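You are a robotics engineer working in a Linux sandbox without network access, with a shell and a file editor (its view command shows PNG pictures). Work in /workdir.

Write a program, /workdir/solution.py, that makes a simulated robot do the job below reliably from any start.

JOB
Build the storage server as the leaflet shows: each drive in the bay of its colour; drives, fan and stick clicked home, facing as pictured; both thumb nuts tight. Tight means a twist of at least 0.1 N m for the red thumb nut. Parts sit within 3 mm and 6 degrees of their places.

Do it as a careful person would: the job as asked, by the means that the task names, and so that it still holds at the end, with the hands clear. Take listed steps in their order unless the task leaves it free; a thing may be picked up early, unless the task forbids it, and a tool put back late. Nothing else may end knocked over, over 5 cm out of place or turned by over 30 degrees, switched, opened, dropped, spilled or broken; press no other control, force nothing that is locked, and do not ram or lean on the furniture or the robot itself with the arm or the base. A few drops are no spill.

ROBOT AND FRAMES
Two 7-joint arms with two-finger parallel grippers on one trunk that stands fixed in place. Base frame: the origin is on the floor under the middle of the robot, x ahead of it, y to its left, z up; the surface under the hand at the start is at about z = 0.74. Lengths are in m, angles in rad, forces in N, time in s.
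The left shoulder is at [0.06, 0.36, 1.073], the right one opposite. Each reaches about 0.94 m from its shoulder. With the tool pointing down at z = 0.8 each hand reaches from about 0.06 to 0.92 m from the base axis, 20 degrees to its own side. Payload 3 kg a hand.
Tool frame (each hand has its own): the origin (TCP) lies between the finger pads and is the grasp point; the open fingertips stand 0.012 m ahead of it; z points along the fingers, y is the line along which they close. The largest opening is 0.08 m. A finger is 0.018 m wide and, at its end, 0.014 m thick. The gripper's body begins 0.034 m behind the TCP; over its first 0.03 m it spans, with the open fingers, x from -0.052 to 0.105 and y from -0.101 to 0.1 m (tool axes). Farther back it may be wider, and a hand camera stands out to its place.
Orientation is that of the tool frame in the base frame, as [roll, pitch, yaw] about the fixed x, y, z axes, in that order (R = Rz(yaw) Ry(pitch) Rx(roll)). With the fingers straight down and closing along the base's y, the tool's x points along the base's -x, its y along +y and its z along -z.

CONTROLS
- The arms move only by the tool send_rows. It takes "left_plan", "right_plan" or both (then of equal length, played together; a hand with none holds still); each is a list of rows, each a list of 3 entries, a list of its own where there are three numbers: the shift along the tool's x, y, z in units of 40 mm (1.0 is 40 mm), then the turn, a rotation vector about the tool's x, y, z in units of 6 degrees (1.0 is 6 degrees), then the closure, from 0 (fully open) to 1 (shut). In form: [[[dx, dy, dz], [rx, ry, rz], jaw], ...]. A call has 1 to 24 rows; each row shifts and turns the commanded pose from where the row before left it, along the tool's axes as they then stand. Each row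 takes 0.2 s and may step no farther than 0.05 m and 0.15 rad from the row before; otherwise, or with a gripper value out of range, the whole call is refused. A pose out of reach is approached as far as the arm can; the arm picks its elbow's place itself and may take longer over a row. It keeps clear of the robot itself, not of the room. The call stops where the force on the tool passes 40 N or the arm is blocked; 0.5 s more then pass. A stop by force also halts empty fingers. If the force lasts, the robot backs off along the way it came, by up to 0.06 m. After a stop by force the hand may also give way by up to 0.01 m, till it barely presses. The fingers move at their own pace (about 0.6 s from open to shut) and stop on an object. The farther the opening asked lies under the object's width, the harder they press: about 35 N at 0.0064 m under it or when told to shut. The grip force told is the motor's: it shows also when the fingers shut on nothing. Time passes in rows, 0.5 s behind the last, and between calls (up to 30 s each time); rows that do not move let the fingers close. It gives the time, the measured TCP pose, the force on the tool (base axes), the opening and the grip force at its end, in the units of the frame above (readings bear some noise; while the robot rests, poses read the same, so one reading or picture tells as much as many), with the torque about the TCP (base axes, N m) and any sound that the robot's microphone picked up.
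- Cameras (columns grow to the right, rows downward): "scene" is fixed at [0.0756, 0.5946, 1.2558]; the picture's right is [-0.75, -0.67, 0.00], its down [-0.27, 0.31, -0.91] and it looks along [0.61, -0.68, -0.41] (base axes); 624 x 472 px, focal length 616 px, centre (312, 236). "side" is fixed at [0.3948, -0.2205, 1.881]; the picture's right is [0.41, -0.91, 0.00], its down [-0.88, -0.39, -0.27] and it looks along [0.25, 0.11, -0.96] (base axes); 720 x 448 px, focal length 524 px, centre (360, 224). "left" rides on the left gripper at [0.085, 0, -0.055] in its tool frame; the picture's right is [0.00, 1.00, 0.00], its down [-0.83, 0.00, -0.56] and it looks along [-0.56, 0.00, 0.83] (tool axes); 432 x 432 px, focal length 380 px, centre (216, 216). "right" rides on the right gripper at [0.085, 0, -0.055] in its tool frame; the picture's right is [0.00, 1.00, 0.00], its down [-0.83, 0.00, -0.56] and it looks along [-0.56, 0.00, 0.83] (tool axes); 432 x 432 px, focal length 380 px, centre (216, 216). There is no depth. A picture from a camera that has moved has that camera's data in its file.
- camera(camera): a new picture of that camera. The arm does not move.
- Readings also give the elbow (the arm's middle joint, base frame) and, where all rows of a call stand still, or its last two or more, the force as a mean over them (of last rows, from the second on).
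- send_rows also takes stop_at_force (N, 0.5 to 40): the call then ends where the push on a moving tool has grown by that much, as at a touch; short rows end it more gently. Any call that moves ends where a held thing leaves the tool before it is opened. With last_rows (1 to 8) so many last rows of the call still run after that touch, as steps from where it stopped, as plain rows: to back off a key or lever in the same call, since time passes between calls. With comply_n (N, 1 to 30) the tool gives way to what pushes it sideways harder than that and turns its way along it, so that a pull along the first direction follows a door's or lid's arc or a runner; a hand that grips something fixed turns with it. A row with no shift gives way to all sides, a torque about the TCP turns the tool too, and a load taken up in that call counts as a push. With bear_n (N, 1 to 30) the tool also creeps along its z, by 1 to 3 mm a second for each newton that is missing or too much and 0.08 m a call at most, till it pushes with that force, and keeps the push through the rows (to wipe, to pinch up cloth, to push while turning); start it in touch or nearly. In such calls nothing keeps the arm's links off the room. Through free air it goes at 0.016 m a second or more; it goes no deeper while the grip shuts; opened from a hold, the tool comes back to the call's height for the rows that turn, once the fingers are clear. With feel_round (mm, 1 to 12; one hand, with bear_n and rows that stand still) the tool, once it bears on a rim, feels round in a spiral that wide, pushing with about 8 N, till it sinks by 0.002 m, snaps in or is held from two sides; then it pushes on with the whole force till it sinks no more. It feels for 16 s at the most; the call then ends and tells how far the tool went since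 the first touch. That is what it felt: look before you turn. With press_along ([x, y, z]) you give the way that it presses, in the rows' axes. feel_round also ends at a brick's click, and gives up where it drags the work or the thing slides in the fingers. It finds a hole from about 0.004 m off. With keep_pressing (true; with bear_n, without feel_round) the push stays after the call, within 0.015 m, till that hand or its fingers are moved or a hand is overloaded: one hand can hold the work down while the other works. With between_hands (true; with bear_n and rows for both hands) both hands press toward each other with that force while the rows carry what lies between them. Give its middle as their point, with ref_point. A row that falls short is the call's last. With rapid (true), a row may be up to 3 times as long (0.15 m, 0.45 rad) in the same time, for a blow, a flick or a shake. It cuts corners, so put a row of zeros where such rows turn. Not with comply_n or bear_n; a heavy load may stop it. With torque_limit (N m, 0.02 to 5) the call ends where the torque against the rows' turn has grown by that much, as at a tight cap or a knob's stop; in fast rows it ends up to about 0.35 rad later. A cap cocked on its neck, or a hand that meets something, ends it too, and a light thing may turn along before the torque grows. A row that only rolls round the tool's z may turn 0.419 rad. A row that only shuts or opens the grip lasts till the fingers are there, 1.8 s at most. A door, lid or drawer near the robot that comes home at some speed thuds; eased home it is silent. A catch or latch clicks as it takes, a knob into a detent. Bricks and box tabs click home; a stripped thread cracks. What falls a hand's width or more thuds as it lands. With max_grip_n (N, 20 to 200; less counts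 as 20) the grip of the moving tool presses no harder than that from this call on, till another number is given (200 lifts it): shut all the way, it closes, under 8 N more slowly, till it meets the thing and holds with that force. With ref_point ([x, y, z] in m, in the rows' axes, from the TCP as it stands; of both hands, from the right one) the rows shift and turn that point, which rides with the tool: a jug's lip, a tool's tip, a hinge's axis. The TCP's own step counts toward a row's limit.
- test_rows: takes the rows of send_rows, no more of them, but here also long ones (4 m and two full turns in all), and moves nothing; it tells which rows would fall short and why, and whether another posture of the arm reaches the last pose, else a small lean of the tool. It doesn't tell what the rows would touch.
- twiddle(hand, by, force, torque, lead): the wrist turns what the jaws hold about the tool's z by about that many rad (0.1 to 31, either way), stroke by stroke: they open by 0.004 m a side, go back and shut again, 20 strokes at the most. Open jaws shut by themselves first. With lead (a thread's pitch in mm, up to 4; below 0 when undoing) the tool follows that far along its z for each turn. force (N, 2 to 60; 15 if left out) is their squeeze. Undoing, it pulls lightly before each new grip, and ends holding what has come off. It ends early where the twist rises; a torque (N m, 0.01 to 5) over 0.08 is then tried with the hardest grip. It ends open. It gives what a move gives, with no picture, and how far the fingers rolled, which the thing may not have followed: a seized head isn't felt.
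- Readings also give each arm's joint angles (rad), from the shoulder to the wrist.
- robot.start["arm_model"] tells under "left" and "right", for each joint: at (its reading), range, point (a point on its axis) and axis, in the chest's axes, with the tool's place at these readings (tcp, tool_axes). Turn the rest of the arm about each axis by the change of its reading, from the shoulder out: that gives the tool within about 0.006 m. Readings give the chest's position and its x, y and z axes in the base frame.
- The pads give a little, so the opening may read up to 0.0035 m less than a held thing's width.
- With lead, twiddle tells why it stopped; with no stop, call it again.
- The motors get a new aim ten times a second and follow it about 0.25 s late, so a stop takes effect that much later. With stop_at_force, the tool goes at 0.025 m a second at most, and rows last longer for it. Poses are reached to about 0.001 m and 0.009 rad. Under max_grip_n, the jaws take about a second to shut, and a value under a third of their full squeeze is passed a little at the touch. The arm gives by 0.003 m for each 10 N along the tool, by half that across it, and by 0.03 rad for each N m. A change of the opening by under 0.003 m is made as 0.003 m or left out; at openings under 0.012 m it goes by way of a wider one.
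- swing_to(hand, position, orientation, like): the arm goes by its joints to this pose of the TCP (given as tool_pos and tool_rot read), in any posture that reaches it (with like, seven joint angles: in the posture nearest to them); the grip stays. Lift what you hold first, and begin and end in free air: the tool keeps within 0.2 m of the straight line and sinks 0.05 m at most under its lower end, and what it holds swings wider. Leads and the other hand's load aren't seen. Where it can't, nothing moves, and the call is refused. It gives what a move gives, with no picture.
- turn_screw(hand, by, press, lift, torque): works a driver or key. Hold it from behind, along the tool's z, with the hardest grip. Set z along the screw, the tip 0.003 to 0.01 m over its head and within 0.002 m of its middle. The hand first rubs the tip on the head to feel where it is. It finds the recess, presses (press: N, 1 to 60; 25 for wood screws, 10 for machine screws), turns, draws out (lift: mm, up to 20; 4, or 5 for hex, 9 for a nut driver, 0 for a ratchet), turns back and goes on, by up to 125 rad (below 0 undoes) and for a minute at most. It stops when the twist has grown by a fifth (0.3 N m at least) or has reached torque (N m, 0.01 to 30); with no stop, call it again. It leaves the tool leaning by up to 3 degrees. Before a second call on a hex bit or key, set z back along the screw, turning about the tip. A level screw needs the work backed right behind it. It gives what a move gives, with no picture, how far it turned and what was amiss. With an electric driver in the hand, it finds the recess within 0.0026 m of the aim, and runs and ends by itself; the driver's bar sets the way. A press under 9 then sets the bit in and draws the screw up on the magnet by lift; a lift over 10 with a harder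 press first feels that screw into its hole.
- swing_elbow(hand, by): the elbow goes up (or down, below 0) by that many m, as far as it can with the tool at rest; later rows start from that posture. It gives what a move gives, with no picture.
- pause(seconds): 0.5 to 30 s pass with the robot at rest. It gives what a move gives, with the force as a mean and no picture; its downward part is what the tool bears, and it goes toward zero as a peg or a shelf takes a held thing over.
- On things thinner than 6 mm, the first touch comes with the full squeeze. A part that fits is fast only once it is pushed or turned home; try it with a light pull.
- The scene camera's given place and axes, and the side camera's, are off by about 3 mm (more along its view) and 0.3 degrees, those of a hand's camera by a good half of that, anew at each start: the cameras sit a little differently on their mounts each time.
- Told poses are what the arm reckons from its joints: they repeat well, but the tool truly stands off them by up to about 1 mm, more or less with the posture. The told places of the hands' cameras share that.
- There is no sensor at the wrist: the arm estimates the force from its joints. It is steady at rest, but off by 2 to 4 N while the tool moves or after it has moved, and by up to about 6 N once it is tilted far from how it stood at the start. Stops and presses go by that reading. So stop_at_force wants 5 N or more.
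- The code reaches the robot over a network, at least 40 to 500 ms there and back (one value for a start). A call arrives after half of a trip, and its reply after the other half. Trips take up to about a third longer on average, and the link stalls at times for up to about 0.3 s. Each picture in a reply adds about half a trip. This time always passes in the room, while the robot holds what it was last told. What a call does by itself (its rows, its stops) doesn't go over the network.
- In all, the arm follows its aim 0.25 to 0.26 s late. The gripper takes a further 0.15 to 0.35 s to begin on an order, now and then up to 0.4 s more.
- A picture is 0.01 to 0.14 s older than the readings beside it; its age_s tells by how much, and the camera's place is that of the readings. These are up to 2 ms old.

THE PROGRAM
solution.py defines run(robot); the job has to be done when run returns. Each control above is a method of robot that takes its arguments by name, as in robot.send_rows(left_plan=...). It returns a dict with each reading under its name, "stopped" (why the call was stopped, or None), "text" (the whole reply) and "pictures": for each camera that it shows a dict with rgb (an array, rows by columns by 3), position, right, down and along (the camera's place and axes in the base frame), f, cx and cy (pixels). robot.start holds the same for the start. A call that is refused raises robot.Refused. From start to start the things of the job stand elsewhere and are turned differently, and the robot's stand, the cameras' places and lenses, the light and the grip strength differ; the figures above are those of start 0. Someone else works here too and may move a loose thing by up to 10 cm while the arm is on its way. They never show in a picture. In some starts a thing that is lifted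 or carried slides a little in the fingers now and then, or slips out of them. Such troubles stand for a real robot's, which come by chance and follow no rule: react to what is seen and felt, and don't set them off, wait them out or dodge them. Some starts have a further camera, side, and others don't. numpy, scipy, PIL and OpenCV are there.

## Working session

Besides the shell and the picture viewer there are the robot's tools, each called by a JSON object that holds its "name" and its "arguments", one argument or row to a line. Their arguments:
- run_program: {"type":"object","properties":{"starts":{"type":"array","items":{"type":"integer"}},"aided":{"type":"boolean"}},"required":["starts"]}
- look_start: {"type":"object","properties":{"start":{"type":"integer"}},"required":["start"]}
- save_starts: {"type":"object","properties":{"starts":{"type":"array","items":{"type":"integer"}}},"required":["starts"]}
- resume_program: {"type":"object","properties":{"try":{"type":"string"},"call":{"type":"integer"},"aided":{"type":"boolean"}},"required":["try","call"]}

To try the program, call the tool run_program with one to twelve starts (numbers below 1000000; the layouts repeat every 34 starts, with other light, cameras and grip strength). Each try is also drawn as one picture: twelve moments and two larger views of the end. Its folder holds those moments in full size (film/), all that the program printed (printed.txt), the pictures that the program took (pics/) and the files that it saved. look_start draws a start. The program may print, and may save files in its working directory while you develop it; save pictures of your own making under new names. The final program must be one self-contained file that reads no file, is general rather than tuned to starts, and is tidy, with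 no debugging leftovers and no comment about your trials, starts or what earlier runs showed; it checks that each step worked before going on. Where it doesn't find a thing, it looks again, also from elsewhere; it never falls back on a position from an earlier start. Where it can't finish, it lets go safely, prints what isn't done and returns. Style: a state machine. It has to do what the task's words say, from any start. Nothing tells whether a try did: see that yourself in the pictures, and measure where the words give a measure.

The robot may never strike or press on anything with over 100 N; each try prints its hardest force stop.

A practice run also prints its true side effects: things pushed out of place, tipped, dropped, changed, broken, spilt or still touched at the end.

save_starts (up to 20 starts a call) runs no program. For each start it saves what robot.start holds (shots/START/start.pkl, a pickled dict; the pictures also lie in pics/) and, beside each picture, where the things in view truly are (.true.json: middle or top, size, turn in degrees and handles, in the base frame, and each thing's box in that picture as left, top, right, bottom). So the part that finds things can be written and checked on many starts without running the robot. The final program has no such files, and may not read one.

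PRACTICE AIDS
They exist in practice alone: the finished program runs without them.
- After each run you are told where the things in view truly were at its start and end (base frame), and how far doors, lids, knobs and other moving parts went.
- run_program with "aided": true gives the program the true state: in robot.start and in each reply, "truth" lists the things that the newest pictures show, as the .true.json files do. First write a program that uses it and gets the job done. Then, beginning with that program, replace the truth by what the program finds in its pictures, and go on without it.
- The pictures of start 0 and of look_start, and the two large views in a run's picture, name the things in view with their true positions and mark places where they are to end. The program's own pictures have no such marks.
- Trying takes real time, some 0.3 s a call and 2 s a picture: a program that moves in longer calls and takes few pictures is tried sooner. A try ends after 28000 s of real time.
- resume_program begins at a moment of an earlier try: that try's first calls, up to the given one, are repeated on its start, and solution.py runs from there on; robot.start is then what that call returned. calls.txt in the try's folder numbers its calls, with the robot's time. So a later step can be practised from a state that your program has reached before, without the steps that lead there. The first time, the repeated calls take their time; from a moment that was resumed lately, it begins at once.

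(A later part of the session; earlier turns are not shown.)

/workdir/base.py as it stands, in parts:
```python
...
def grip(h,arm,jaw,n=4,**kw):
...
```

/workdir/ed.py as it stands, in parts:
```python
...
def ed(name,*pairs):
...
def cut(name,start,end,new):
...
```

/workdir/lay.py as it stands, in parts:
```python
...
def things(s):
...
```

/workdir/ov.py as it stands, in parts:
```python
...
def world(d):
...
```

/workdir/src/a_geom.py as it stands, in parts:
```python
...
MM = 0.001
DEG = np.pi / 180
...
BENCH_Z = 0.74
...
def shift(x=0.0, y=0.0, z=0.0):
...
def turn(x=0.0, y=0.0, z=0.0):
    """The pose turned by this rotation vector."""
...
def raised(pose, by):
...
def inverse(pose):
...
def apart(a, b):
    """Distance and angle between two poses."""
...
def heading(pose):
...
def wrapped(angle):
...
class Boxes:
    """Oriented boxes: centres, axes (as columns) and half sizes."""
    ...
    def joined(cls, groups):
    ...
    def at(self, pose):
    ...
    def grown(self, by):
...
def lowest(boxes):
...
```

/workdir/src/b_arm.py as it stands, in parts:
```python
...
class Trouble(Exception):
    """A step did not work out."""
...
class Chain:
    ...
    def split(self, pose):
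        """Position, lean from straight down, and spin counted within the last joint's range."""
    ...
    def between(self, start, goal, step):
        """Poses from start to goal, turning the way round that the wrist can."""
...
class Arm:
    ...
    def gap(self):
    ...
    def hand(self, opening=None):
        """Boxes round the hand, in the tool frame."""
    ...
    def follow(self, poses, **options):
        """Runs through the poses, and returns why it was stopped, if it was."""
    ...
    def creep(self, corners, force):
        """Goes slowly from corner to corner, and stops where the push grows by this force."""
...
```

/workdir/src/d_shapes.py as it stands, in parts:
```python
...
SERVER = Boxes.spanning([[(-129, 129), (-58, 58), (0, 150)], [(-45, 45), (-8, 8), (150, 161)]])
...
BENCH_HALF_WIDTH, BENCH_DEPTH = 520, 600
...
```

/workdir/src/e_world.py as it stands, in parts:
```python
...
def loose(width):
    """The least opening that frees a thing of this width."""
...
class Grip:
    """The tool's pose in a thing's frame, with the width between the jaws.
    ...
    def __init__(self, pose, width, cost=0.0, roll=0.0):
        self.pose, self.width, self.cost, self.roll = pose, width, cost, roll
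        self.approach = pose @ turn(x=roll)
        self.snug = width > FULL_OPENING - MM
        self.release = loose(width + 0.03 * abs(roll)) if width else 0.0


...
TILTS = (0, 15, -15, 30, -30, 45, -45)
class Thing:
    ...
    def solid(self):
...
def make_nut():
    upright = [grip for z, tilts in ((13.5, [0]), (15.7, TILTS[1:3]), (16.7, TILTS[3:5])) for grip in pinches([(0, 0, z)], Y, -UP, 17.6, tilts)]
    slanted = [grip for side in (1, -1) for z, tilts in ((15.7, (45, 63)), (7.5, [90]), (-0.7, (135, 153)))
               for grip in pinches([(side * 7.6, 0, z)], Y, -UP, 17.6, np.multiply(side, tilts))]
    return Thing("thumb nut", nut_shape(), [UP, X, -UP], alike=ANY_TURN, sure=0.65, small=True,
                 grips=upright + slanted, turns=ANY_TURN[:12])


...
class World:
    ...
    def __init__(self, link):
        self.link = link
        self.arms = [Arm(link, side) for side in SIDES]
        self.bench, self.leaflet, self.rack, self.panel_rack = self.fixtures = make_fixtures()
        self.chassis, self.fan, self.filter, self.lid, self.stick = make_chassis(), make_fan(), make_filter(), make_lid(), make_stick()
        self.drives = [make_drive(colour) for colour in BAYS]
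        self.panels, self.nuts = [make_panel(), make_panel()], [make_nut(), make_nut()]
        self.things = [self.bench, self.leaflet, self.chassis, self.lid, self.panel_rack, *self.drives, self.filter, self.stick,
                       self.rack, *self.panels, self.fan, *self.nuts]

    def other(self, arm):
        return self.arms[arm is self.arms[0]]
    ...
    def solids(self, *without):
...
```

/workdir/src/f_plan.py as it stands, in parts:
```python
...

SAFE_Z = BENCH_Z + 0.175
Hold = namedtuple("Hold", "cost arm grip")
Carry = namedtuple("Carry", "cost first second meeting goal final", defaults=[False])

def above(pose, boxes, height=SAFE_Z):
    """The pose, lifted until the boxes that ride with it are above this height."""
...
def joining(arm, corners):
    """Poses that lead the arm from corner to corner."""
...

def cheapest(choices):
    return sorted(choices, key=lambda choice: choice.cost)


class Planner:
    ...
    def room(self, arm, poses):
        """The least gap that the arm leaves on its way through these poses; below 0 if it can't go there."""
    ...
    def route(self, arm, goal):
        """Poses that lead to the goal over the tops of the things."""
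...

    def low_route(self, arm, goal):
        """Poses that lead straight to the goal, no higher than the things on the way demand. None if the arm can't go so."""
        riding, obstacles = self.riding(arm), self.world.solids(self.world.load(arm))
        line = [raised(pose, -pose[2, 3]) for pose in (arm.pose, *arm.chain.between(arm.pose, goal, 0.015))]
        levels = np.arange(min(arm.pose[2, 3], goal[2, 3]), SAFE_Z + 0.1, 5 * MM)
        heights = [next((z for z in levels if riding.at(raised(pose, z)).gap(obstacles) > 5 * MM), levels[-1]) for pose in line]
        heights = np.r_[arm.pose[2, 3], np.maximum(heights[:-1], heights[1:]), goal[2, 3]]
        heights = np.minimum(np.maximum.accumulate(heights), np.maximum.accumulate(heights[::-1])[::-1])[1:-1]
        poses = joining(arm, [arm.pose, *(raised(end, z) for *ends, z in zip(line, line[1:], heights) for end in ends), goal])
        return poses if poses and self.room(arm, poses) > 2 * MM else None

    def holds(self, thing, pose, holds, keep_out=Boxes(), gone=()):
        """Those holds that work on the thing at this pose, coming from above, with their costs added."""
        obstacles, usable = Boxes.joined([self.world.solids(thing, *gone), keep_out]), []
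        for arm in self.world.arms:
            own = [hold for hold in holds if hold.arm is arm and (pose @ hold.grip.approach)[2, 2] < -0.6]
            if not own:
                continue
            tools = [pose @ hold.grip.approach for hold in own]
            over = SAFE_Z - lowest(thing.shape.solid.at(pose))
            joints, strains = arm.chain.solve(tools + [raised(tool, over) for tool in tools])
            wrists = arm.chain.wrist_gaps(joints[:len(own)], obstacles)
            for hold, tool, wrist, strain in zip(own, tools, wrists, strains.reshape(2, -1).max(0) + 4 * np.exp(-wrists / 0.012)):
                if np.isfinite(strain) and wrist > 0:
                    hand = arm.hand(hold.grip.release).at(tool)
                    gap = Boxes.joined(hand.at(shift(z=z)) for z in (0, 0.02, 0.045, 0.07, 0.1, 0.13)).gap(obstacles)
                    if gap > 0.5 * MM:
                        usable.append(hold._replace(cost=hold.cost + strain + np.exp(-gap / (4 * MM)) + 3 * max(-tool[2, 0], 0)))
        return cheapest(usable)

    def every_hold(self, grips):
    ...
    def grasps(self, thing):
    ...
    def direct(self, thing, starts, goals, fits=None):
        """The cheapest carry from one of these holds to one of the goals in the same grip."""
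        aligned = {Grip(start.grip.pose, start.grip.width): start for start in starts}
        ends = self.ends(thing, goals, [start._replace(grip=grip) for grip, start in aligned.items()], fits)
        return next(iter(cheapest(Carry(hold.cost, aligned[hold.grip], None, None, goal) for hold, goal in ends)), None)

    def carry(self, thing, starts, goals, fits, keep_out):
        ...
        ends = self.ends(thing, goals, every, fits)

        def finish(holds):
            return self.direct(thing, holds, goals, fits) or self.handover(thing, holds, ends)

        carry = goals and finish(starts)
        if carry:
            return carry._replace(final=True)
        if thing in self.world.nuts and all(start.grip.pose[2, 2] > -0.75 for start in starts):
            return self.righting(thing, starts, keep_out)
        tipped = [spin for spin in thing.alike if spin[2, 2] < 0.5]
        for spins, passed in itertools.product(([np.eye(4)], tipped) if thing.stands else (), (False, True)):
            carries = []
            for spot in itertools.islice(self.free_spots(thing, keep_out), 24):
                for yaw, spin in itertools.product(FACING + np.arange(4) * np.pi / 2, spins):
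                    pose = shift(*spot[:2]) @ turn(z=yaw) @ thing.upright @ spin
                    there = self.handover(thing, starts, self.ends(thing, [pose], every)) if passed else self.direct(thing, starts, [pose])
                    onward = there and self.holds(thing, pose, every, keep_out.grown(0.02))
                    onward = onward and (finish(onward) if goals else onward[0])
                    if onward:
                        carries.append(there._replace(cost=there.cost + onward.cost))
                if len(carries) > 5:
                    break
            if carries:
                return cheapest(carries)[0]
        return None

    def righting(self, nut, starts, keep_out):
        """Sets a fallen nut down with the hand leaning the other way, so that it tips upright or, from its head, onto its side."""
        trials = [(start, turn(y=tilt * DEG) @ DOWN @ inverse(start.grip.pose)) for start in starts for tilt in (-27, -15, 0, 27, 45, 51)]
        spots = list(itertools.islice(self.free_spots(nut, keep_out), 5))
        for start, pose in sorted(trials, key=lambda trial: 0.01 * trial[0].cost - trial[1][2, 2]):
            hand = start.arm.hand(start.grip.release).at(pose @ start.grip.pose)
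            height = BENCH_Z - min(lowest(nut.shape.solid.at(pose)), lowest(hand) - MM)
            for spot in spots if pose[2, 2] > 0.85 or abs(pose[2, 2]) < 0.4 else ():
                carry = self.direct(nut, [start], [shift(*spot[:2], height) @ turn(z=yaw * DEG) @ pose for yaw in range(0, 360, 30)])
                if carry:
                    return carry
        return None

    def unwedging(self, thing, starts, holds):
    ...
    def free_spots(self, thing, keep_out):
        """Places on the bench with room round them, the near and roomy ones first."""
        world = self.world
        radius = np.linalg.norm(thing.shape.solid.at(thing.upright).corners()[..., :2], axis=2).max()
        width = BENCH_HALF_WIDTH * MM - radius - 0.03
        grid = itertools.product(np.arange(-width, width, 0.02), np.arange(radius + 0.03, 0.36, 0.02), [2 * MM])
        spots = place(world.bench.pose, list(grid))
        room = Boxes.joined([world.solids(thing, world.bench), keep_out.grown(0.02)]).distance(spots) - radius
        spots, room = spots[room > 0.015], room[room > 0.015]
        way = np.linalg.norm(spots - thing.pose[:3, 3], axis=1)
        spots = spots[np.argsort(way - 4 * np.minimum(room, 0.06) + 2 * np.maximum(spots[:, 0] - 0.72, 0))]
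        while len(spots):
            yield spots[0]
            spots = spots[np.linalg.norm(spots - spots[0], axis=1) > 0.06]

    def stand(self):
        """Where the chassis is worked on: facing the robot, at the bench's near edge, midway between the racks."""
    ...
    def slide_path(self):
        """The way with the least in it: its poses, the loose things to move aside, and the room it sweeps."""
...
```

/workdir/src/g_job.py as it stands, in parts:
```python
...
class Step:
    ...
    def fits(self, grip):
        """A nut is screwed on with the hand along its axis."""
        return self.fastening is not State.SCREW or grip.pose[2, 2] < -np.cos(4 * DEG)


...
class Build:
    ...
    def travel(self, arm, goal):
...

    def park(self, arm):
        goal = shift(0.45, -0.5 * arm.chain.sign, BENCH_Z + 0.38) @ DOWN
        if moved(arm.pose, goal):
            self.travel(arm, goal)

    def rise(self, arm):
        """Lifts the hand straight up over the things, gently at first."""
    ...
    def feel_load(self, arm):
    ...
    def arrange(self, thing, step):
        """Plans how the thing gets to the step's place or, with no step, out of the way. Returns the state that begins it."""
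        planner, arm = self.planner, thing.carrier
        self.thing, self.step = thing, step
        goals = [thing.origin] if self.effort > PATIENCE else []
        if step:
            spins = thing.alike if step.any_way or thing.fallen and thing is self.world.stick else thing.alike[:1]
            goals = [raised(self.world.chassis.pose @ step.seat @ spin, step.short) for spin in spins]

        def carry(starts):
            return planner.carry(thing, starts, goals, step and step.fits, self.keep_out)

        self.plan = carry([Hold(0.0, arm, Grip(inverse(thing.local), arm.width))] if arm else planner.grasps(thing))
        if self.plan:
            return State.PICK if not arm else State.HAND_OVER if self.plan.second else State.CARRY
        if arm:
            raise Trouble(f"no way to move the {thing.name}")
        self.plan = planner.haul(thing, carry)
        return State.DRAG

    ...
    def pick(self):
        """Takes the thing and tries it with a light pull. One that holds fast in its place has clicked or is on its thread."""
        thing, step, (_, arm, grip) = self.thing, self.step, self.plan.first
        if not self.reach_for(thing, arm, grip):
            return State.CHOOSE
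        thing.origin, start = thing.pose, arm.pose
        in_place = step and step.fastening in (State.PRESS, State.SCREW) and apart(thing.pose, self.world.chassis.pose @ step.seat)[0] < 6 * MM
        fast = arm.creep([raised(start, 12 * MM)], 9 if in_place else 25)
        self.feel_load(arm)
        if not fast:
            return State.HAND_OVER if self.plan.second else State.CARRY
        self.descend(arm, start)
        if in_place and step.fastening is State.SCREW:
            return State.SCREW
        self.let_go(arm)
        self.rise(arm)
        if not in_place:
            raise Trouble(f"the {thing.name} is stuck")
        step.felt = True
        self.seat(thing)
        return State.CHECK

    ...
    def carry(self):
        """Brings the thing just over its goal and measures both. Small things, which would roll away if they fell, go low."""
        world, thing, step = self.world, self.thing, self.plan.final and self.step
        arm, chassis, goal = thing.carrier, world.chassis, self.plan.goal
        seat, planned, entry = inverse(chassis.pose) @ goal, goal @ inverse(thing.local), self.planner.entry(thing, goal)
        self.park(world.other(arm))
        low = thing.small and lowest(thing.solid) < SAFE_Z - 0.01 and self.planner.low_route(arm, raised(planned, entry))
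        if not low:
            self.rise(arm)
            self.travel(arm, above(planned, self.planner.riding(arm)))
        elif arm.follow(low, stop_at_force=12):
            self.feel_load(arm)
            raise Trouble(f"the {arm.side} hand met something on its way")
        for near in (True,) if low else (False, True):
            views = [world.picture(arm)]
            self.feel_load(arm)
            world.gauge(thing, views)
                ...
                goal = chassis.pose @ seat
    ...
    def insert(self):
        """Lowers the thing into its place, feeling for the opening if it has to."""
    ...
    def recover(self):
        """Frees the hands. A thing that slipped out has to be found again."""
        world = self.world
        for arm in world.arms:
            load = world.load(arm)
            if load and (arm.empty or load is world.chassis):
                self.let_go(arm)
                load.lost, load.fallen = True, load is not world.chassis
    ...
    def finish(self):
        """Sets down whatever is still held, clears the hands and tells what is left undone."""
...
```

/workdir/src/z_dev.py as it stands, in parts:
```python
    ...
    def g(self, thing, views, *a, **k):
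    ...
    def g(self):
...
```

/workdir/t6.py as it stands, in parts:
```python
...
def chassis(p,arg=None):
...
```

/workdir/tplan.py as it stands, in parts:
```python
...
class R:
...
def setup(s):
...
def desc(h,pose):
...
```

```bash
cd /workdir && cat src/a_geom.py src/b_arm.py; cat tplan.py; cat tp.sh; cat rs.py
```

```text
import contextlib
import enum
import itertools
from collections import namedtuple

import cv2
import numpy as np
from scipy.spatial.transform import Rotation

MM = 0.001
DEG = np.pi / 180
UP = np.array([0.0, 0.0, 1.0])
BENCH_Z = 0.74
SIDES = ("left", "right")


# ---------------------------------------------------------------- geometry

def frame(position=(0, 0, 0), rotation=None):
    pose = np.eye(4)
    pose[:3, 3] = position
    if rotation is not None:
        pose[:3, :3] = rotation
    return pose


def shift(x=0.0, y=0.0, z=0.0):
    return frame((x, y, z))


def turn(x=0.0, y=0.0, z=0.0):
    """The pose turned by this rotation vector."""
    return frame(rotation=cv2.Rodrigues(np.array([x, y, z], float))[0])


def raised(pose, by):
    return shift(z=by) @ pose


def inverse(pose):
    return frame(-pose[:3, :3].T @ pose[:3, 3], pose[:3, :3].T)


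def place(pose, points):
    return np.asarray(points) @ pose[:3, :3].T + pose[:3, 3]


def unit(vectors):
    return vectors / (np.linalg.norm(vectors, axis=-1, keepdims=True) + 1e-12)


def rotation_vector(pose):
    return Rotation.from_matrix(pose[:3, :3]).as_rotvec()


def twist(step):
    return shift(*step[:3]) @ turn(*step[3:])


def untwist(pose):
    return np.r_[pose[:3, 3], rotation_vector(pose)]


def apart(a, b):
    """Distance and angle between two poses."""
    step = untwist(inverse(a) @ b)
    return np.linalg.norm(step[:3]), np.linalg.norm(step[3:])


def heading(pose):
    return np.arctan2(pose[1, 0], pose[0, 0])


def wrapped(angle):
    return (angle + np.pi) % (2 * np.pi) - np.pi


class Boxes:
    """Oriented boxes: centres, axes (as columns) and half sizes."""

    def __init__(self, centre=(), axes=(), half=()):
        self.centre = np.reshape(centre, (-1, 3))
        self.axes = np.reshape(axes, (-1, 3, 3))
        self.half = np.reshape(half, (-1, 3))

    @classmethod
    def spanning(cls, spans):
        """Boxes from their x, y and z spans in mm."""
        spans = np.reshape(spans, (-1, 3, 2)) * MM
        return cls(spans.mean(2), [np.eye(3)] * len(spans), np.ptp(spans, axis=2) / 2)

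    @classmethod
    def joined(cls, groups):
        groups = [cls(), *groups]
        return cls(*(np.concatenate([getattr(g, key) for g in groups]) for key in ("centre", "axes", "half")))

    def at(self, pose):
        return Boxes(place(pose, self.centre), pose[:3, :3] @ self.axes, self.half)

    def part(self, index):
        return Boxes(self.centre[index], self.axes[index], self.half[index])

    def grown(self, by):
        return Boxes(self.centre, self.axes, np.maximum(self.half + by, 0.1 * MM))

    def corners(self):
        signs = np.array(list(itertools.product((-1, 1), repeat=3)))
        return self.centre[:, None] + np.einsum("bij,bkj->bki", self.axes, signs * self.half[:, None])

    def distance(self, points):
        """Distance from each point to the nearest box."""
        local = np.einsum("bji,pbj->pbi", self.axes, np.asarray(points)[:, None] - self.centre)
        return np.linalg.norm(np.maximum(np.abs(local) - self.half, 0), axis=2).min(1, initial=1.0)

    def hit(self, eye, rays):
        """After how many of its own lengths each ray from the eye meets a box."""
        start = np.float32(np.einsum("bji,bj->ib", self.axes, eye - self.centre))[..., None]
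        slope = 1 / (np.float32(self.axes.transpose(2, 0, 1)) @ np.float32(rays.T) + 1e-12)
        middle, half = -start * slope, np.float32(self.half.T)[..., None] * np.abs(slope)
        enter, leave = (middle - half).max(0), (middle + half).min(0)
        return np.where((enter < leave) & (leave > 0), enter, np.inf).min(0, initial=np.inf)

    def gap(self, other):
        """A lower bound of the distance to other boxes, by separating axes; below 0 they overlap."""
        offset = other.centre[None] - self.centre[:, None]
        radii = np.linalg.norm(self.half, axis=1)[:, None] + np.linalg.norm(other.half, axis=1)
        i, j = np.nonzero(np.linalg.norm(offset, axis=2) - radii < 0.05)
        if not len(i):
            return 0.05
        a, b = self.axes[i].transpose(0, 2, 1), other.axes[j].transpose(0, 2, 1)
        crossed = np.cross(a[:, :, None], b[:, None]).reshape(-1, 9, 3)
        ways = unit(np.concatenate([a, b, crossed, offset[i, j, None]], axis=1))
        reach = (np.abs(ways @ self.axes[i]) @ self.half[i, :, None]
                 + np.abs(ways @ other.axes[j]) @ other.half[j, :, None])
        gaps = (np.abs(ways @ offset[i, j, :, None]) - reach)[..., 0]
        gaps[np.linalg.norm(ways, axis=2) < 0.5] = -1
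        return min(0.05, gaps.max(1).min())


def lowest(boxes):
    return boxes.corners()[..., 2].min()


# ---------------------------------------------------------------- the arms

class Trouble(Exception):
    """A step did not work out."""


DOWN = turn(y=np.pi)
CAMERA = shift(0.085, 0, -0.055) @ frame(rotation=np.transpose([[0, 1, 0], [-0.8267, 0, -0.5627], [-0.5627, 0, 0.8267]]))
FULL_OPENING = 0.08
FINGERTIP = 0.012
OUT_OF_REACH = "out of reach"


def finger_boxes(opening):
    inner = opening / 2 / MM
    steps = ((9.3, 14.5, -6, 12), (9.5, 17.3, -9, -6), (10, 19.7, -13, -9), (10, 22.6, -18, -13), (10.5, 26.5, -34, -18))
    return Boxes.spanning([[(-half, half), (sign * inner, sign * (inner + thick)), (back, front)]
                           for sign in (-1, 1) for half, thick, back, front in steps])


PALM = Boxes.spanning([[(-22, 22), (-103, 103), (-50, -34)], [(-31, 31), (-103, 103), (-110, -50)],
                       [(-52, -30), (-16, 16), (-83, -45)], [(78, 108), (-16, 16), (-85, -48)],
                       [(30, 90), (-16, 16), (-100, -68)], [(-44, 44), (-44, 44), (-290, -110)]])


def rod(start, end, radius):
    along = unit(end - start)
    across = unit(np.cross(along, UP + 1e-3))
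    axes = np.transpose([along, across, np.cross(along, across)])
    return Boxes((start + end) / 2, axes, [np.linalg.norm(end - start) / 2 + radius, radius, radius])


class Chain:
    """Kinematics of one arm, for many poses at once."""

    def __init__(self, model, chest, side):
        self.rest = np.array(model["at"])
        self.low, self.high = np.transpose(model["range"]) + [[0.08], [-0.08]]
        self.low[3] = 0.75
        self.points = place(chest, model["point"])
        self.axes = unit(np.array(model["axis"])) @ chest[:3, :3].T
        self.tool = chest @ frame(model["tcp"], Rotation.from_matrix(np.transpose(model["tool_axes"])).as_matrix())
        self.sign = 1 if side == "right" else -1

    def forward(self, joints):
        """Tool poses, joint points and joint axes."""
        moved = np.tile(np.eye(4), (len(joints), 1, 1))
        points, axes = [], []
        for point, axis, angle in zip(self.points, self.axes, (joints - self.rest).T):
            points.append(moved[:, :3, :3] @ point + moved[:, :3, 3])
            axes.append(moved[:, :3, :3] @ axis)
            step = np.tile(np.eye(4), (len(joints), 1, 1))
            step[:, :3, :3] = Rotation.from_rotvec(angle[:, None] * axis).as_matrix()
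            step[:, :3, 3] = point - step[:, :3, :3] @ point
            moved = moved @ step
        return moved @ self.tool, np.stack(points, 1), np.stack(axes, 1)

    def bearing(self, pose):
        wrist = place(pose, [0, 0, -0.207]) - self.points[0]
        return np.arctan2(wrist[1], wrist[0])

    def split(self, pose):
        """Position, lean from straight down, and spin counted within the last joint's range."""
        axis = np.cross(-UP, pose[:3, 2])
        lean = unit(axis) * np.arctan2(np.linalg.norm(axis), -pose[2, 2])
        middle = self.bearing(pose) + self.sign * np.pi / 4
        spin = middle + wrapped(heading(turn(*-lean) @ pose @ DOWN) - middle)
        return np.r_[pose[:3, 3], lean[:2], spin]

    def between(self, start, goal, step):
        """Poses from start to goal, turning the way round that the wrist can."""
        a, b = self.split(start), self.split(goal)
        angle = np.linalg.norm(b[3:5] - a[3:5]) + abs(b[5] - a[5])
        count = int(max(np.linalg.norm(b[:3] - a[:3]) / step, angle / min(3.5 * step, 0.14))) + 1
        return [shift(*c[:3]) @ turn(*c[3:5]) @ turn(z=c[5]) @ DOWN for c in np.linspace(a, b, count + 1)[1:]]

    def solve(self, poses):
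        """Joint angles with the elbow up, and a strain that is infinite for poses out of reach."""
        goals = np.array(poses)
        bearing = np.array([self.bearing(pose) for pose in poses])
        spin = np.array([self.split(pose)[5] for pose in poses])
        joints = np.tile([0, 0.4, 0, 1.6, 0, 1.0, 0], (len(goals), 1))
        joints[:, 0], joints[:, 6] = self.sign * bearing, self.sign * (bearing - spin)
        for gain in [0.3] * 14 + [0.0] * 6:
            joints = np.clip(joints, self.low, self.high)
            tools, points, axes = self.forward(joints)
            error = np.c_[goals[:, :3, 3] - tools[:, :3, 3],
                          0.2 * Rotation.from_matrix(goals[:, :3, :3] @ tools[:, :3, :3].transpose(0, 2, 1)).as_rotvec()]
            slope = np.concatenate([np.cross(axes, tools[:, None, :3, 3] - points), 0.2 * axes], axis=2)
            pull = -gain * joints * [0, 0, 1, 0, 0.3, 0, 0]
            rest = error - np.einsum("njk,nj->nk", slope, pull)
            solved = np.linalg.solve(slope.transpose(0, 2, 1) @ slope + 2e-4 * np.eye(6), rest[..., None])
            joints = joints + np.clip(pull + (slope @ solved)[..., 0], -0.4, 0.4)
        room = np.minimum(joints - self.low, self.high - joints)
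        strain = np.exp(-np.maximum(room, 0) / 0.25).sum(1)
        return joints, np.where(np.linalg.norm(error, axis=1) < 1.5 * MM, strain, np.inf)

    def links(self, joints):
        """Boxes round the upper arm, forearm and wrist, for each set of joint angles."""
        tools, points, _ = self.forward(joints)
        return [Boxes.joined([rod(p[1], p[3], 0.065), rod(p[3], p[4], 0.055), rod(p[4], place(tool, [0, 0, -0.207]), 0.045)])
                for tool, p in zip(tools, points)]

    def wrist_gaps(self, joints, obstacles):
        """How far the wrist and the fork on its inner side stay from the obstacles."""
        _, points, axes = self.forward(joints)
        inward, back = self.sign * axes[:, 5], unit(points[:, 3] - points[:, 4])
        balls = ((-0.01, 0, 0.052), (0.04, 0, 0.052), (0.085, 0, 0.046), (0.08, 0.07, 0.046), (0.06, 0.13, 0.05), (0.01, 0.19, 0.06))
        return np.min([obstacles.distance(points[:, 4] + aside * inward + behind * back) - radius for aside, behind, radius in balls], 0)


class Link:
    """The robot and its newest readings."""

    def __init__(self, robot):
        self.robot = robot
        self.readings = dict(robot.start)
        self.clicked = False

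    def call(self, control, **arguments):
        try:
            reply = getattr(self.robot, control)(**arguments)
        except self.robot.Refused as refusal:
            raise Trouble(f"{control} was refused: {refusal}") from refusal
        self.readings.update(reply)
        self.clicked |= "snap" in reply["text"]
        return reply


class Arm:
    """One arm: its readings, its room in space and its plain moves."""

    def __init__(self, link, side):
        self.link, self.side = link, side
        start = link.readings
        chest = frame(start["chest position"], np.transpose(start["chest axes"]))
        self.chain = Chain(start["arm_model"][side], chest, side)
        self.opening = min(self.gap, FULL_OPENING)
        self.camera_offset = None
        self.exact = None
        self.width = 0.0

    def reading(self, name):
        return np.array(self.link.readings[f"{self.side}_{name}"], float)

    @property
    def pose(self):
        """The tool's pose: as the newest picture tells it, which is the finer measure, until the arm moves."""
        if self.exact is not None:
            return self.exact
        return frame(self.reading("tool_pos"), Rotation.from_euler("xyz", self.reading("tool_rot")).as_matrix())

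    @property
    def gap(self):
        return float(self.reading("finger_gap"))

    @property
    def empty(self):
        """Whether the jaws have shut farther than the thing that they held would let them."""
        return self.gap < max(self.width - 4 * MM, 0.4 * self.width)

    def hand(self, opening=None):
        """Boxes round the hand, in the tool frame."""
        return Boxes.joined([PALM, finger_boxes(self.gap if opening is None else opening)])

    def body(self):
        return Boxes.joined([self.hand().at(self.pose), *self.chain.links(self.reading("joint angles")[None])])

    def send(self, steps, **options):
        """Sends steps given in the tool frame, and returns the reply."""
        closure = float(np.clip(1 - self.opening / FULL_OPENING, 0, 1))
        rows = [[(step[:3] / 0.04).tolist(), (step[3:] / (6 * DEG)).tolist(), closure] for step in map(untwist, steps)]
        self.exact = None
        return self.link.call("send_rows", **{f"{self.side}_plan": rows}, **options)

    def follow(self, poses, **options):
        """Runs through the poses, and returns why it was stopped, if it was."""
        steps = [inverse(a) @ b for a, b in zip([self.pose, *poses], poses)]
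        for first in range(0, len(steps), 24):
            stopped = self.send(steps[first:first + 24], **options)["stopped"]
            if stopped:
                return stopped
            if apart(self.pose, poses[:first + 24][-1])[0] > 0.02:
                return OUT_OF_REACH
        return None

    def creep(self, corners, force):
        """Goes slowly from corner to corner, and stops where the push grows by this force."""
        corners = [self.pose, *corners]
        return self.follow([pose for a, b in zip(corners, corners[1:]) for pose in self.chain.between(a, b, 2 * MM) + [b]], stop_at_force=force)

    def set_opening(self, opening, **options):
        self.opening = opening
        return self.send([np.eye(4)] * 2, **options)
"""offline planner test on true layouts"""
from dev import *
import lay
class R:
    class Refused(Exception): pass
def setup(s):
    r=R(); r.start=load(f'shots/{s}/start.pkl'); b=Build(r); w=b.world; T=lay.things(s)
    g=lambda n:[t for t in T if t['name']==n]
    o=np.array(g('blue taped drive')[0]['centre'])[:2]-[0.61,0.208]
    F=turn(z=FACING); at=lambda x,y,z=0:shift(x+o[0],y+o[1],BENCH_Z+z)@F
    w.bench.put(at(0.511,-0.1)); w.rack.put(at(0.61,0.1845)); w.panel_rack.put(at(0.61,-0.37))
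    for p,y in zip(w.panels,PANEL_SLOTS): p.put(w.panel_rack.pose@shift(0,y*MM,PLATE))
    def fromtruth(th,t,rest): th.put(shift(*t['centre'][:2])@turn(z=t['yaw']*DEG)@rest)
    fromtruth(w.chassis,g('server chassis')[0],w.chassis.rests[0]); fromtruth(w.lid,g('server lid')[0],w.lid.rests[0])
    for d,c in zip(w.drives,BAYS): fromtruth(d,g(c+' taped drive')[0],d.rests[0])
    fromtruth(w.filter,g('dust filter')[0],w.filter.rests[0]); fromtruth(w.stick,g('purple boot stick')[0],w.stick.rests[0])
    for n,t in zip(w.nuts,g('red thumb nut')): fromtruth(n,t,n.rests[0])
    t=g('server fan')[0]; fromtruth(w.fan,t,w.fan.rests[int(t['tilt']<45)]); w.fan.put(raised(w.fan.pose,t['centre'][2]-w.fan.shape.middle(w.fan.pose)[2,3]+0.0005))
    x=max([0.845+o[0]]+[th.solid.corners()[...,0].max()+0.02 for th in (w.chassis,w.fan,*w.nuts) if -0.3<th.pose[1,3]-o[1]<0.2])
    w.leaflet.put(shift(x,-0.04+o[1],BENCH_Z)@F)
    return b
def desc(h,pose):
    t=pose@h.grip.pose
    return f"{h.arm.side[0]}{np.arccos(-t[2,2])/DEG:.0f}{'v' if t[2,0]<-0.1 else ''}{'!%.1f'%h.cost if h.cost>2.5 else ''}"
if __name__=='__main__':
  for s in map(int,sys.argv[1:]):
    b=setup(s); w=b.world; out=f'{s}: '; t0=time.time()
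    try:
      for k in range(30):
        st=b.choose()
        if st is State.FINISH: break
        if st is State.SLIDE:
            h,poses=b.planner.slide_hold(b.plan); out+=f'slide {desc(h,poses[0])} {len(poses)}/{len(b.plan)} |'; w.chassis.put(poses[-1]); continue
        if st is State.DRAG:
            h,way=b.plan; b.thing.put(shift(*way)@b.thing.pose); out+=f'drag {b.thing.name} {desc(h,b.thing.pose)} {way.round(2)}|'; continue
        c=b.plan; th=b.thing
        if th.carrier is None: out+=f"{th.name.split()[0][:4]} {desc(c.first,th.pose)}"
        if c.second:
            out+=f">{c.second.arm.side[0]}"; th.carrier,th.local=c.second.arm,inverse(c.second.grip.pose); c.second.arm.width=c.second.grip.width; continue
        if th.small and th.carrier is None:
            a=c.first.arm; a.exact=raised(th.pose@c.first.grip.pose,0.012); th.carrier,th.local=a,inverse(c.first.grip.pose); w.link.readings[a.side+'_finger_gap']=0.0176
            keep={k:w.link.readings[w.other(a).side+k] for k in ('_tool_pos','_joint angles')}
            o=w.other(a); pk=shift(0.45,-0.5*o.chain.sign,BENCH_Z+0.38)@DOWN; o.exact=pk; w.link.readings[o.side+'_joint angles']=o.chain.solve([pk])[0][0]
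            r=b.planner.low_route(a,raised(c.goal@c.first.grip.pose,b.planner.entry(th,c.goal)))
            if r:
                z=np.array([(p@th.local)[2,3]-BENCH_Z for p in r])*1000; dt=np.maximum(np.r_[0,np.linalg.norm(np.diff([p[:3,3] for p in r],axis=0),axis=1)]/0.025,0.2)
                out+=f" z{z.max():.0f} {dt[:np.argmax(z>45) if z.max()>45 else None].sum():.0f}/{dt.sum():.0f}s"
            else: out+=' HIGH'
            a.exact=o.exact=None; th.carrier=None; w.link.readings[a.side+'_finger_gap']=0.08
        if th.carrier: out+=f" {desc(c.first,c.goal)}"
        out+=('' if c.final else f" R({c.goal[0,3]:.2f},{c.goal[1,3]:.2f})")+'|'
        th.put(raised(c.goal,-b.step.short if c.final else 0),w.chassis if c.final else None)
        if c.final: b.step.done=True
    except Trouble as e: out+=f' TROUBLE {e}'
    print(out,f'{time.time()-t0:.0f}s',flush=True)
export OMP_NUM_THREADS=1 OPENBLAS_NUM_THREADS=1
python tplan.py $(seq 0 2 33) > tmp/p0.txt 2>&1 & python tplan.py $(seq 1 2 33) > tmp/p1.txt 2>&1; wait; cat tmp/p0.txt tmp/p1.txt | sort -n | sed 's/|blue/|b/;s/|gree/|g/;s/|yell/|y/;s/|red/|r/;s/thum/nut/g;s/TROUBLE/!!/'
"""restore a Build offline from sNNN.pkl"""
from dev import *
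from ov import getview
class R:
    class Refused(Exception): pass
def restore(run,n,start=0):
    s=load(glob.glob(f'runs/{run}*/s{n:03d}.pkl')[0]); r=R(); r.start=s.get('readings') or load(f'shots/{start}/start.pkl')
    b=Build(r); w=b.world
    for th,(local,lost,car) in zip(w.things,s['things']):
        th.gripped,th.local,th.lost,th.carrier=local,local,lost,{None:None,'chassis':w.chassis,'left':w.arms[0],'right':w.arms[1]}[car]
    for th,f in zip(w.things,s.get('fallen',())): th.fallen,th.origin=f
    for x,d in zip(b.steps,s['done']): x.done=d
    for a,(o,op,wd) in zip(w.arms,s['arms']): a.camera_offset,a.opening,a.width=o,op,wd
    b.aligned=s['aligned']; b.thing=None if s['thing'] is None else w.things[s['thing']]
    return b
def P(T): return f"({T[0,3]*1000:.1f},{T[1,3]*1000:.1f},{(T[2,3]-BENCH_Z)*1000:.1f} h{heading(T)/DEG:.1f} l{np.arccos(np.clip(abs(T[2,2]),0,1))/DEG:.1f})"
```

```bash
cd /workdir && cat ed.py && cat > tmp/e1.py <<'EOF'
import sys; sys.path.insert(0,'/workdir')
from ed import *
cut('f','    def low_route(self, arm, goal):','    def holds(self, thing, pose, holds','''    def low_routes(self, thing, hold, start, goal):
        """Ways for the tool that are no higher than the things on them demand: straight, or at last along the bench. The lowest first."""
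        chain, obstacles, routes = hold.arm.chain, self.world.solids(thing), []
        riding = Boxes.joined([hold.arm.hand(hold.grip.width), thing.shape.solid.at(inverse(hold.grip.pose))])

        def climb(line, height):
            for pose in line:
                while height < SAFE_Z + 0.1 and riding.at(raised(pose, height)).gap(obstacles) < 5 * MM:
                    height += 4 * MM
                yield height

        along = self.world.bench.pose[:3, 0]
        for part in (0, 0.5, 0.75, 1, 1.3):
            via = shift(*part * along * (along @ (start - goal)[:3, 3])) @ goal
            line = [raised(pose, -pose[2, 3]) for pose in (start, *chain.between(start, via, 0.015), *chain.between(via, goal, 0.015))]
            heights = np.minimum(list(climb(line, start[2, 3]))[1:], list(climb(line[::-1], goal[2, 3]))[:0:-1])
            corners = [raised(end, height) for *ends, height in zip(line, line[1:], heights) for end in ends]
            routes.append(Route((heights - heights.min() + 3 * MM).sum(), heights.max(), [start, *corners, goal]))
        return cheapest(routes)

    def low_route(self, arm, goal):
        """The poses of the lowest way to the goal that the loaded arm can take, if there is one."""
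        load = self.world.load(arm)
        routes = (joining(arm, route.corners) for route in self.low_routes(load, held(load), arm.pose, goal))
        return next((poses for poses in routes if poses and self.room(arm, poses) > 2 * MM), None)

    def climb(self, thing, carry):
        """How high a small thing has to go on this carry."""
        start, goal = (raised(pose @ carry.first.grip.pose, LIFT) for pose in (thing.pose, carry.goal))
        return self.low_routes(thing, carry.first, start, goal)[0].top - goal[2, 3] if thing.small else 0.0

''')
ed('f','''Carry = namedtuple(''','''Route = namedtuple("Route", "cost top corners")
Carry = namedtuple(''',
'SAFE_Z = BENCH_Z + 0.175\n','SAFE_Z = BENCH_Z + 0.175\nLIFT = 12 * MM\n',
'''def cheapest(choices):''','''def held(thing):
    """The hold that a hand has on the thing."""
    return Hold(0.0, thing.carrier, Grip(inverse(thing.local), thing.carrier.width))


def cheapest(choices):''',
'''        return next(iter(cheapest(Carry(hold.cost, aligned[hold.grip], None, None, goal) for hold, goal in ends)), None)
''','''        carries = [Carry(hold.cost + 0.3 * apart(thing.pose, goal)[1], aligned[hold.grip], None, None, goal) for hold, goal in ends]
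        return next(iter(cheapest(carries)), None)
''',
'''                    onward = there and self.holds(thing, pose, every, keep_out.grown(0.02))
                    onward = onward and (finish(onward) if goals else onward[0])
                    if onward:
                        carries.append(there._replace(cost=there.cost + onward.cost))
                if len(carries) > 5:
                    break
            if carries:
                return cheapest(carries)[0]
        return None
''','''                    onward = there and self.holds(thing, pose, every, keep_out.grown(0.02))
                    onward = onward and (finish(onward) if goals else onward[0])
                    if onward:
                        carries.append(there._replace(cost=there.cost + onward.cost))
                if len(carries) > 5:
                    break
            if carries:
                return cheapest(carries)[0]
        return None

    def parking(self, nut, starts, keep_out):
        """Carries an upright nut, low if it can, to a place from which it can be taken straight up when its turn comes."""
        straight, carries = self.every_hold([grip for grip in nut.grips if grip.straight]), []
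        for spot in itertools.islice(self.free_spots(nut, keep_out), 40):
            poses = [shift(*spot[:2]) @ turn(z=heading(nut.pose)) @ nut.upright @ spin for spin in nut.alike[::2]]
            onward = self.holds(nut, poses[0], straight, keep_out.grown(0.02), self.world.before_nuts)
            there = onward and self.direct(nut, starts[:40], poses)
            if there:
                carries.append(there._replace(cost=there.cost + onward[0].cost + 80 * self.climb(nut, there)))
                if len(carries) > 11:
                    break
        return next(iter(cheapest(carries)), None)
''',
'''        if thing in self.world.nuts and all(start.grip.pose[2, 2] > -0.75 for start in starts):
            return self.righting(thing, starts, keep_out)
''','''        if thing in self.world.nuts:
            upright = any(start.grip.pose[2, 2] < -0.75 for start in starts) or thing.pose[2, 2] > 0.9
            return (self.parking if upright else self.righting)(thing, starts, keep_out)
''',
'''        world = self.world
        gone = [*world.drives, *world.panels, world.fan, world.filter, world.lid]
        return [nut for nut in world.nuts if nut.carrier is None
                and not self.holds(nut, nut.pose, self.every_hold(nut.grips), server.grown(0.02), gone)]
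''','''        return [nut for nut in self.world.nuts if nut.carrier is None
                and not self.holds(nut, nut.pose, self.every_hold(nut.grips), server.grown(0.02), self.world.before_nuts)]
''',
'''        width = BENCH_HALF_WIDTH * MM - radius - 0.03
        grid = itertools.product(np.arange(-width, width, 0.02), np.arange(radius + 0.03, 0.36, 0.02), [2 * MM])
''','''        margin = min(radius, 0.03)
        width = BENCH_HALF_WIDTH * MM - radius - 0.03
        grid = itertools.product(np.arange(-width, width, 0.02), np.arange(radius + margin, 0.36, 0.02), [2 * MM])
''',
'''        spots, room = spots[room > 0.015], room[room > 0.015]
''','''        spots, room = spots[room > margin / 2], room[room > margin / 2]
''',
'way - 4 * np.minimum(room, 0.06)','way - 4 * np.minimum(room, 2 * margin)')
ed('e','''        self.release = loose(''','''        self.straight = pose[2, 2] < -np.cos(4 * DEG)
        self.release = loose(''',
'''                       self.rack, *self.panels, self.fan, *self.nuts]
''','''                       self.rack, *self.panels, self.fan, *self.nuts]
        self.before_nuts = [*self.drives, self.fan, self.filter, *self.panels, self.lid]
''',
'17.6, np.multiply(side, tilts))]','17.6, np.multiply(side, tilts), 1.5)]')
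ed('g','or grip.pose[2, 2] < -np.cos(4 * DEG)','or grip.straight',
'[Hold(0.0, arm, Grip(inverse(thing.local), arm.width))] if arm','[held(thing)] if arm',
'arm.creep([raised(start, 12 * MM)]','arm.creep([raised(start, LIFT)]',
'''        low = thing.small and lowest(thing.solid) < SAFE_Z - 0.01 and self.planner.low_route(arm, raised(planned, entry))
        if not low:
            self.rise(arm)
            self.travel(arm, above(planned, self.planner.riding(arm)))
        elif arm.follow(low, stop_at_force=12):
            self.feel_load(arm)
            raise Trouble(f"the {arm.side} hand met something on its way")
''','''        low = thing.small and lowest(thing.solid) < SAFE_Z - 0.01 and self.planner.low_route(arm, raised(planned, max(entry, LIFT)))
        if low:
            self.skim(arm, low + [raised(planned, entry)])
        else:
            self.rise(arm)
            self.travel(arm, above(planned, self.planner.riding(arm)))
''',
'''    def park(self, arm):''','''    def skim(self, arm, poses):
        """Follows a way close over the things. From where it leads down, a touch stops the hand."""
        summit = len(poses) - int(np.argmax([round(pose[2, 3], 4) for pose in poses[::-1]]))
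        stopped = arm.follow(poses[:summit]) or arm.follow(poses[summit:], stop_at_force=12)
        self.feel_load(arm)
        if stopped:
            raise Trouble(f"the {arm.side} hand did not get through: {stopped}")

    def park(self, arm):''')
EOF
python tmp/e1.py && python mk.py && cat dev.py | head -20 && sed -i 's/r=b.planner.low_route(a,raised(c.goal@c.first.grip.pose,b.planner.entry(th,c.goal)))/a.width=0.0176; r=b.planner.low_route(a,raised(c.goal@c.first.grip.pose,max(LIFT,b.planner.entry(th,c.goal))))/; s/dt=np.maximum(np.r_\[0,np.linalg.norm(np.diff(\[p\[:3,3\] for p in r\],axis=0),axis=1)\]\/0.025,0.2)/dt=np.full(len(r),0.2)/' tplan.py && OMP_NUM_THREADS=1 python tplan.py 0 3 13
```

```text
"""tiny exact-replace helper"""
def ed(name,*pairs):
    import glob
    p=glob.glob(f'/workdir/src/{name}_*.py')[0]; s=open(p).read()
    for a,b in zip(pairs[::2],pairs[1::2]):
        assert s.count(a)==1,(s.count(a),a)
        s=s.replace(a,b)
    open(p,'w').write(s)
def cut(name,start,end,new):
    import glob
    p=glob.glob(f'/workdir/src/{name}_*.py')[0]; s=open(p).read()
    assert s.count(start)==1,(s.count(start),start)
    i=s.index(start); j=s.index(end,i+len(start)) if end else len(s)
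    open(p,'w').write(s[:i]+new+s[j:])
2073 lines
"""offline helpers"""
import glob,pickle,sys,time,json
_src=''.join(open(f).read() for f in sorted(glob.glob('/workdir/src/[a-y]_*.py')))
exec(compile(_src,'all','exec'))
np.set_printoptions(precision=2,suppress=True,linewidth=180)
def load(f): return pickle.load(open(f,'rb'))
def toolof(p):
    return frame(p['position'],np.transpose([p['right'],p['down'],p['along']]))@inverse(CAMERA)
def mkview(p,offset=(0,0,0),gap=0.08):
    T=toolof(p)
    v=View(p,T@shift(*offset)@CAMERA,finger_boxes(gap).grown(0.002).at(T)); v.rgb=p['rgb']; v.tool=T
    return v
def overlay(v,items,scale=2,gamma=0.7,others=None):
    im=cv2.resize(np.ascontiguousarray(v.rgb[:,:,::-1]),None,fx=scale,fy=scale,interpolation=cv2.INTER_CUBIC)
    im=(255*(im/255.)**gamma).astype(np.uint8)
    allb=Boxes.joined([s.opaque.at(p) for s,p in items]+([others] if others is not None else []))
    for shape,pose in items:
        e=shape.edges
        P=place(pose,e[:,:3]);T=e[:,3:6]@pose[:3,:3].T;N=e[:,6:9]@pose[:3,:3].T
        te=unit(v.eye-P);N=np.where(e[:,10:]>0,te,N);P=P+e[:,10:]*unit(np.cross(T,te))
0: slide r0 80/80 |blue l30|gree r15|yell l0|red l0|fan l0>r>l l15|dust l0|side r0|side r0|lid r0|thum r0 z149 1/5s|thum l0 z149 3/6s|boot l33 z44 8/8s| 11s
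3: thum r0 z64 3/9s R(0.54,-0.52)|slide r0 12/12 |thum r30!4.2 z17 22/22s R(0.72,-0.32)|blue l0|gree l0|yell l0|red l0|fan l30!2.5>r>l l0|dust l0|side r0|side r0|lid r0|thum r0 z149 3/6s|thum r0 z168 4/10s|boot l33 z44 8/8s| 29s
13: thum r0 z52 1/7s R(0.76,-0.48)|slide r0 21/21 |blue l0|gree l0|yell l0|red l0|fan l0>r r0 R(0.74,-0.27)|fan r0|dust l0|side r0|side r0|lid r15|thum r0 z149 4/7s|thum l15!2.7 z12 3/3s R(0.78,0.32)|thum l0 z149 6/8s|boot l33 z44 8/8s| 29s
```

```bash
cd /workdir && cat > t45.py <<'EOF'
from tplan import *
s=int(sys.argv[1]); b=setup(s); w=b.world; p=b.planner
plan,bl,swept=p.slide_path(); ko=Boxes.joined([SERVER.at(p.stand()),swept]); nut=bl[0]
print([ (n.pose[:3,3]*1000).round() for n in w.nuts], nut.pose[:3,3]*1000, w.bench.pose[:3,3]*1000, w.chassis.pose[:3,3]*1000)
starts=p.grasps(nut); print(len(starts),[desc(h,nut.pose) for h in starts[:50]])
straight=p.every_hold([g for g in nut.grips if g.straight])
for spot in itertools.islice(p.free_spots(nut,ko),16):
    poses=[shift(*spot[:2])@turn(z=heading(nut.pose))@nut.upright@spin for spin in nut.alike[::2]]
    onward=p.holds(nut,poses[0],straight,ko.grown(0.02),w.before_nuts)
    t=time.time(); there=onward and p.direct(nut,starts[:int(sys.argv[2])],poses)
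    print((spot*1000).round(), len(onward), there and (desc(there.first,nut.pose),round(there.cost,2),round(p.climb(nut,there)*1000)), round(time.time()-t,1))
EOF
export OMP_NUM_THREADS=1; python t45.py 3 40 | cut -c1-500; python t45.py 3 400 | tail -16; python t45.py 13 40| cut -c1-500
```

```text
[array([836., -14., 740.]), array([548.,  43., 740.])] [548.  43. 740.] [ 511. -100.  740.] [697.14 -69.49 740.  ]
68 ['r0', 'r0', 'r0', 'r0', 'r0', 'r0', 'r0', 'l0', 'l0', 'l0', 'l0', 'r0', 'l0', 'l0', 'r0', 'l0', 'l0', 'l15', 'r15', 'l15', 'r15', 'l15', 'r15', 'r15', 'l15', 'l0', 'r15', 'l15', 'r15', 'l15', 'l30', 'l30', 'l30', 'l30', 'r30', 'l30', 'r30', 'l30', 'r30', 'r30', 'r15v', 'l30', 'r15v', 'r15v', 'r15v', 'r15v', 'r15v', 'r15v', 'l15v', 'l15v']
[535.  98. 742.] 0 [] 0.0
[535. 158. 742.] 4 None 0.8
[535. 218. 742.] 24 None 0.8
[535. 318. 742.] 21 ('l0', np.float64(1.63), 64) 0.6
[595. 318. 742.] 21 ('l0', np.float64(1.55), 96) 0.7
[655. 338. 742.] 21 ('l0', np.float64(1.52), 96) 0.6
[715. 318. 742.] 21 ('l0', np.float64(1.52), 96) 0.6
[555. 378. 742.] 22 ('l0', np.float64(1.6), 92) 0.6
[ 535. -262.  742.] 0 [] 0.0
[ 695. -262.  742.] 0 [] 0.0
[715. 378. 742.] 22 ('l0', np.float64(1.52), 96) 0.6
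[ 695. -322.  742.] 9 ('r0', np.float64(1.8), 92) 0.7
[ 535. -322.  742.] 1 None 0.5
[ 695. -382.  742.] 21 ('r0', np.float64(1.86), 80) 0.7
[815.  98. 742.] 0 [] 0.0
[ 535. -382.  742.] 10 None 0.5
[535.  98. 742.] 0 [] 0.0
[535. 158. 742.] 4 ('l45!3.5', np.float64(4.51), 0) 1.3
[535. 218. 742.] 24 ('r15v', np.float64(3.71), 24) 1.2
[535. 318. 742.] 21 ('l0', np.float64(1.63), 64) 0.8
[595. 318. 742.] 21 ('l0', np.float64(1.55), 96) 0.8
[655. 338. 742.] 21 ('l0', np.float64(1.52), 96) 0.8
[715. 318. 742.] 21 ('l0', np.float64(1.52), 96) 0.8
[555. 378. 742.] 22 ('l0', np.float64(1.6), 92) 0.7
[ 535. -262.  742.] 0 [] 0.0
[ 695. -262.  742.] 0 [] 0.0
[715. 378. 742.] 22 ('l0', np.float64(1.52), 96) 0.7
[ 695. -322.  742.] 9 ('r0', np.float64(1.8), 92) 0.9
[ 535. -322.  742.] 1 ('r15v', np.float64(3.85), 0) 0.8
[ 695. -382.  742.] 21 ('r0', np.float64(1.86), 80) 0.9
[815.  98. 742.] 0 [] 0.0
[ 535. -382.  742.] 10 ('r15v', np.float64(3.84), 0) 0.8
[array([827., 100., 740.]), array([ 581., -138.,  740.])] [ 581. -138.  740.] [ 511. -100.  740.] [772.94 -90.46 740.  ]
195 ['r0', 'r0', 'r0', 'r0', 'r0', 'r0', 'r0', 'r0', 'r0', 'r0', 'r0', 'r0', 'r0', 'r0', 'r0', 'r0', 'r0', 'l0', 'l0', 'l0', 'l0', 'l0', 'l0', 'l0', 'l0', 'l0', 'l0', 'l0', 'l0', 'l0', 'l0', 'l0', 'l0', 'r0', 'l0', 'l0', 'r0', 'r15', 'r15', 'r15', 'r15', 'r15', 'r15', 'r15', 'r15', 'r15', 'r15', 'r15', 'r15', 'r15']
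[ 535. -262.  742.] 0 [] 0.0
[ 695. -282.  742.] 0 [] 0.0
[ 535. -322.  742.] 1 None 0.5
[ 695. -342.  742.] 22 ('r0', np.float64(1.66), 56) 0.6
[535.  98. 742.] 0 [] 0.0
[ 695. -402.  742.] 21 ('r0', np.float64(1.71), 56) 0.6
[ 535. -382.  742.] 10 None 0.5
[ 755. -282.  742.] 1 ('r0', np.float64(1.57), 92) 0.6
[535. 158. 742.] 4 None 0.8
[ 695. -462.  742.] 21 ('r0', np.float64(1.56), 92) 0.6
[ 535. -442.  742.] 10 None 0.5
[ 535. -522.  742.] 21 ('r0', np.float64(1.6), 52) 0.5
[ 675. -522.  742.] 22 ('r0', np.float64(1.53), 100) 0.6
[ 615. -522.  742.] 21 ('r0', np.float64(1.54), 100) 0.5
[535. 218. 742.] 24 None 0.7
[535. 318. 742.] 21 ('l0', np.float64(1.71), 64) 0.5
```

```bash
cd /workdir && cat > tmp/e2.py <<'EOF'
import sys; sys.path.insert(0,'/workdir')
from ed import *
cut('f','    def parking(self, nut, starts, keep_out):','    def righting(','''    def parking(self, nut, starts, keep_out):
        """Carries an upright nut, low if it can, to a place from which it can be taken straight up when its turn comes."""
        every, carries, best = self.every_hold(nut.grips), {}, None
        straight = [hold for hold in every if hold.grip.straight]
        for index, spot in enumerate(itertools.islice(self.free_spots(nut, keep_out), 30)):
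            pose = shift(*spot[:2]) @ nut.upright
            onward = self.holds(nut, pose, straight, keep_out.grown(0.02), self.world.before_nuts)
            for end, start in itertools.product(self.holds(nut, pose, every) if onward else (), starts):
                if end.arm is start.arm and np.abs(end.grip.pose[2, :3] - start.grip.pose[2, :3]).max() < 0.1:
                    goal = pose @ turn(z=heading(end.grip.pose @ inverse(start.grip.pose)))
                    way = np.linalg.norm(spot - nut.pose[:3, 3]) + 0.3 * abs(wrapped(heading(goal) - heading(nut.pose)))
                    kind = index, end.arm, round(end.grip.pose[2, 0], 1)
                    carry = Carry(start.cost + end.cost + onward[0].cost + 2 * way, start, None, None, goal)
                    carries[kind] = cheapest([carry, carries.get(kind, carry)])[0]
            if len(carries) > 120:
                break
        for carry in cheapest(carries.values()):
            if best is None or carry.cost < best.cost:
                carry = carry._replace(cost=carry.cost + 100 * self.climb(nut, carry))
                best = cheapest([carry, best or carry])[0]
        return best

''')
ed('f','''        """How high a small thing has to go on this carry."""''','''        """How much higher than the least lift the thing has to go on this carry."""''',
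' - goal[2, 3] if thing.small else 0.0',' - goal[2, 3]')
ed('e','((13.5, [0]), (15.7, TILTS[1:3]), (16.7, TILTS[3:5]))','((13.5, [0]), (15.7, TILTS[1:3]), (16.2, (23, -23)), (16.7, TILTS[3:5]))')
EOF
python tmp/e2.py && bash tp.sh > tmp/all.txt; python - <<'EOF'
import re
for l in open('/workdir/tmp/all.txt'):
    h,r=l.split(':',1); parts=r.split('|')
    print(h,'|'.join(p for p in parts if re.search('nut|boot|!!|drag',p)).replace('nut ','').replace('R(0.','R(.').replace('0.','.'),parts[-1])
EOF
```

```text
Still running in the background as job /tmp/bash_jobs.1000/6cab2ff09098 (pid 9544).
```

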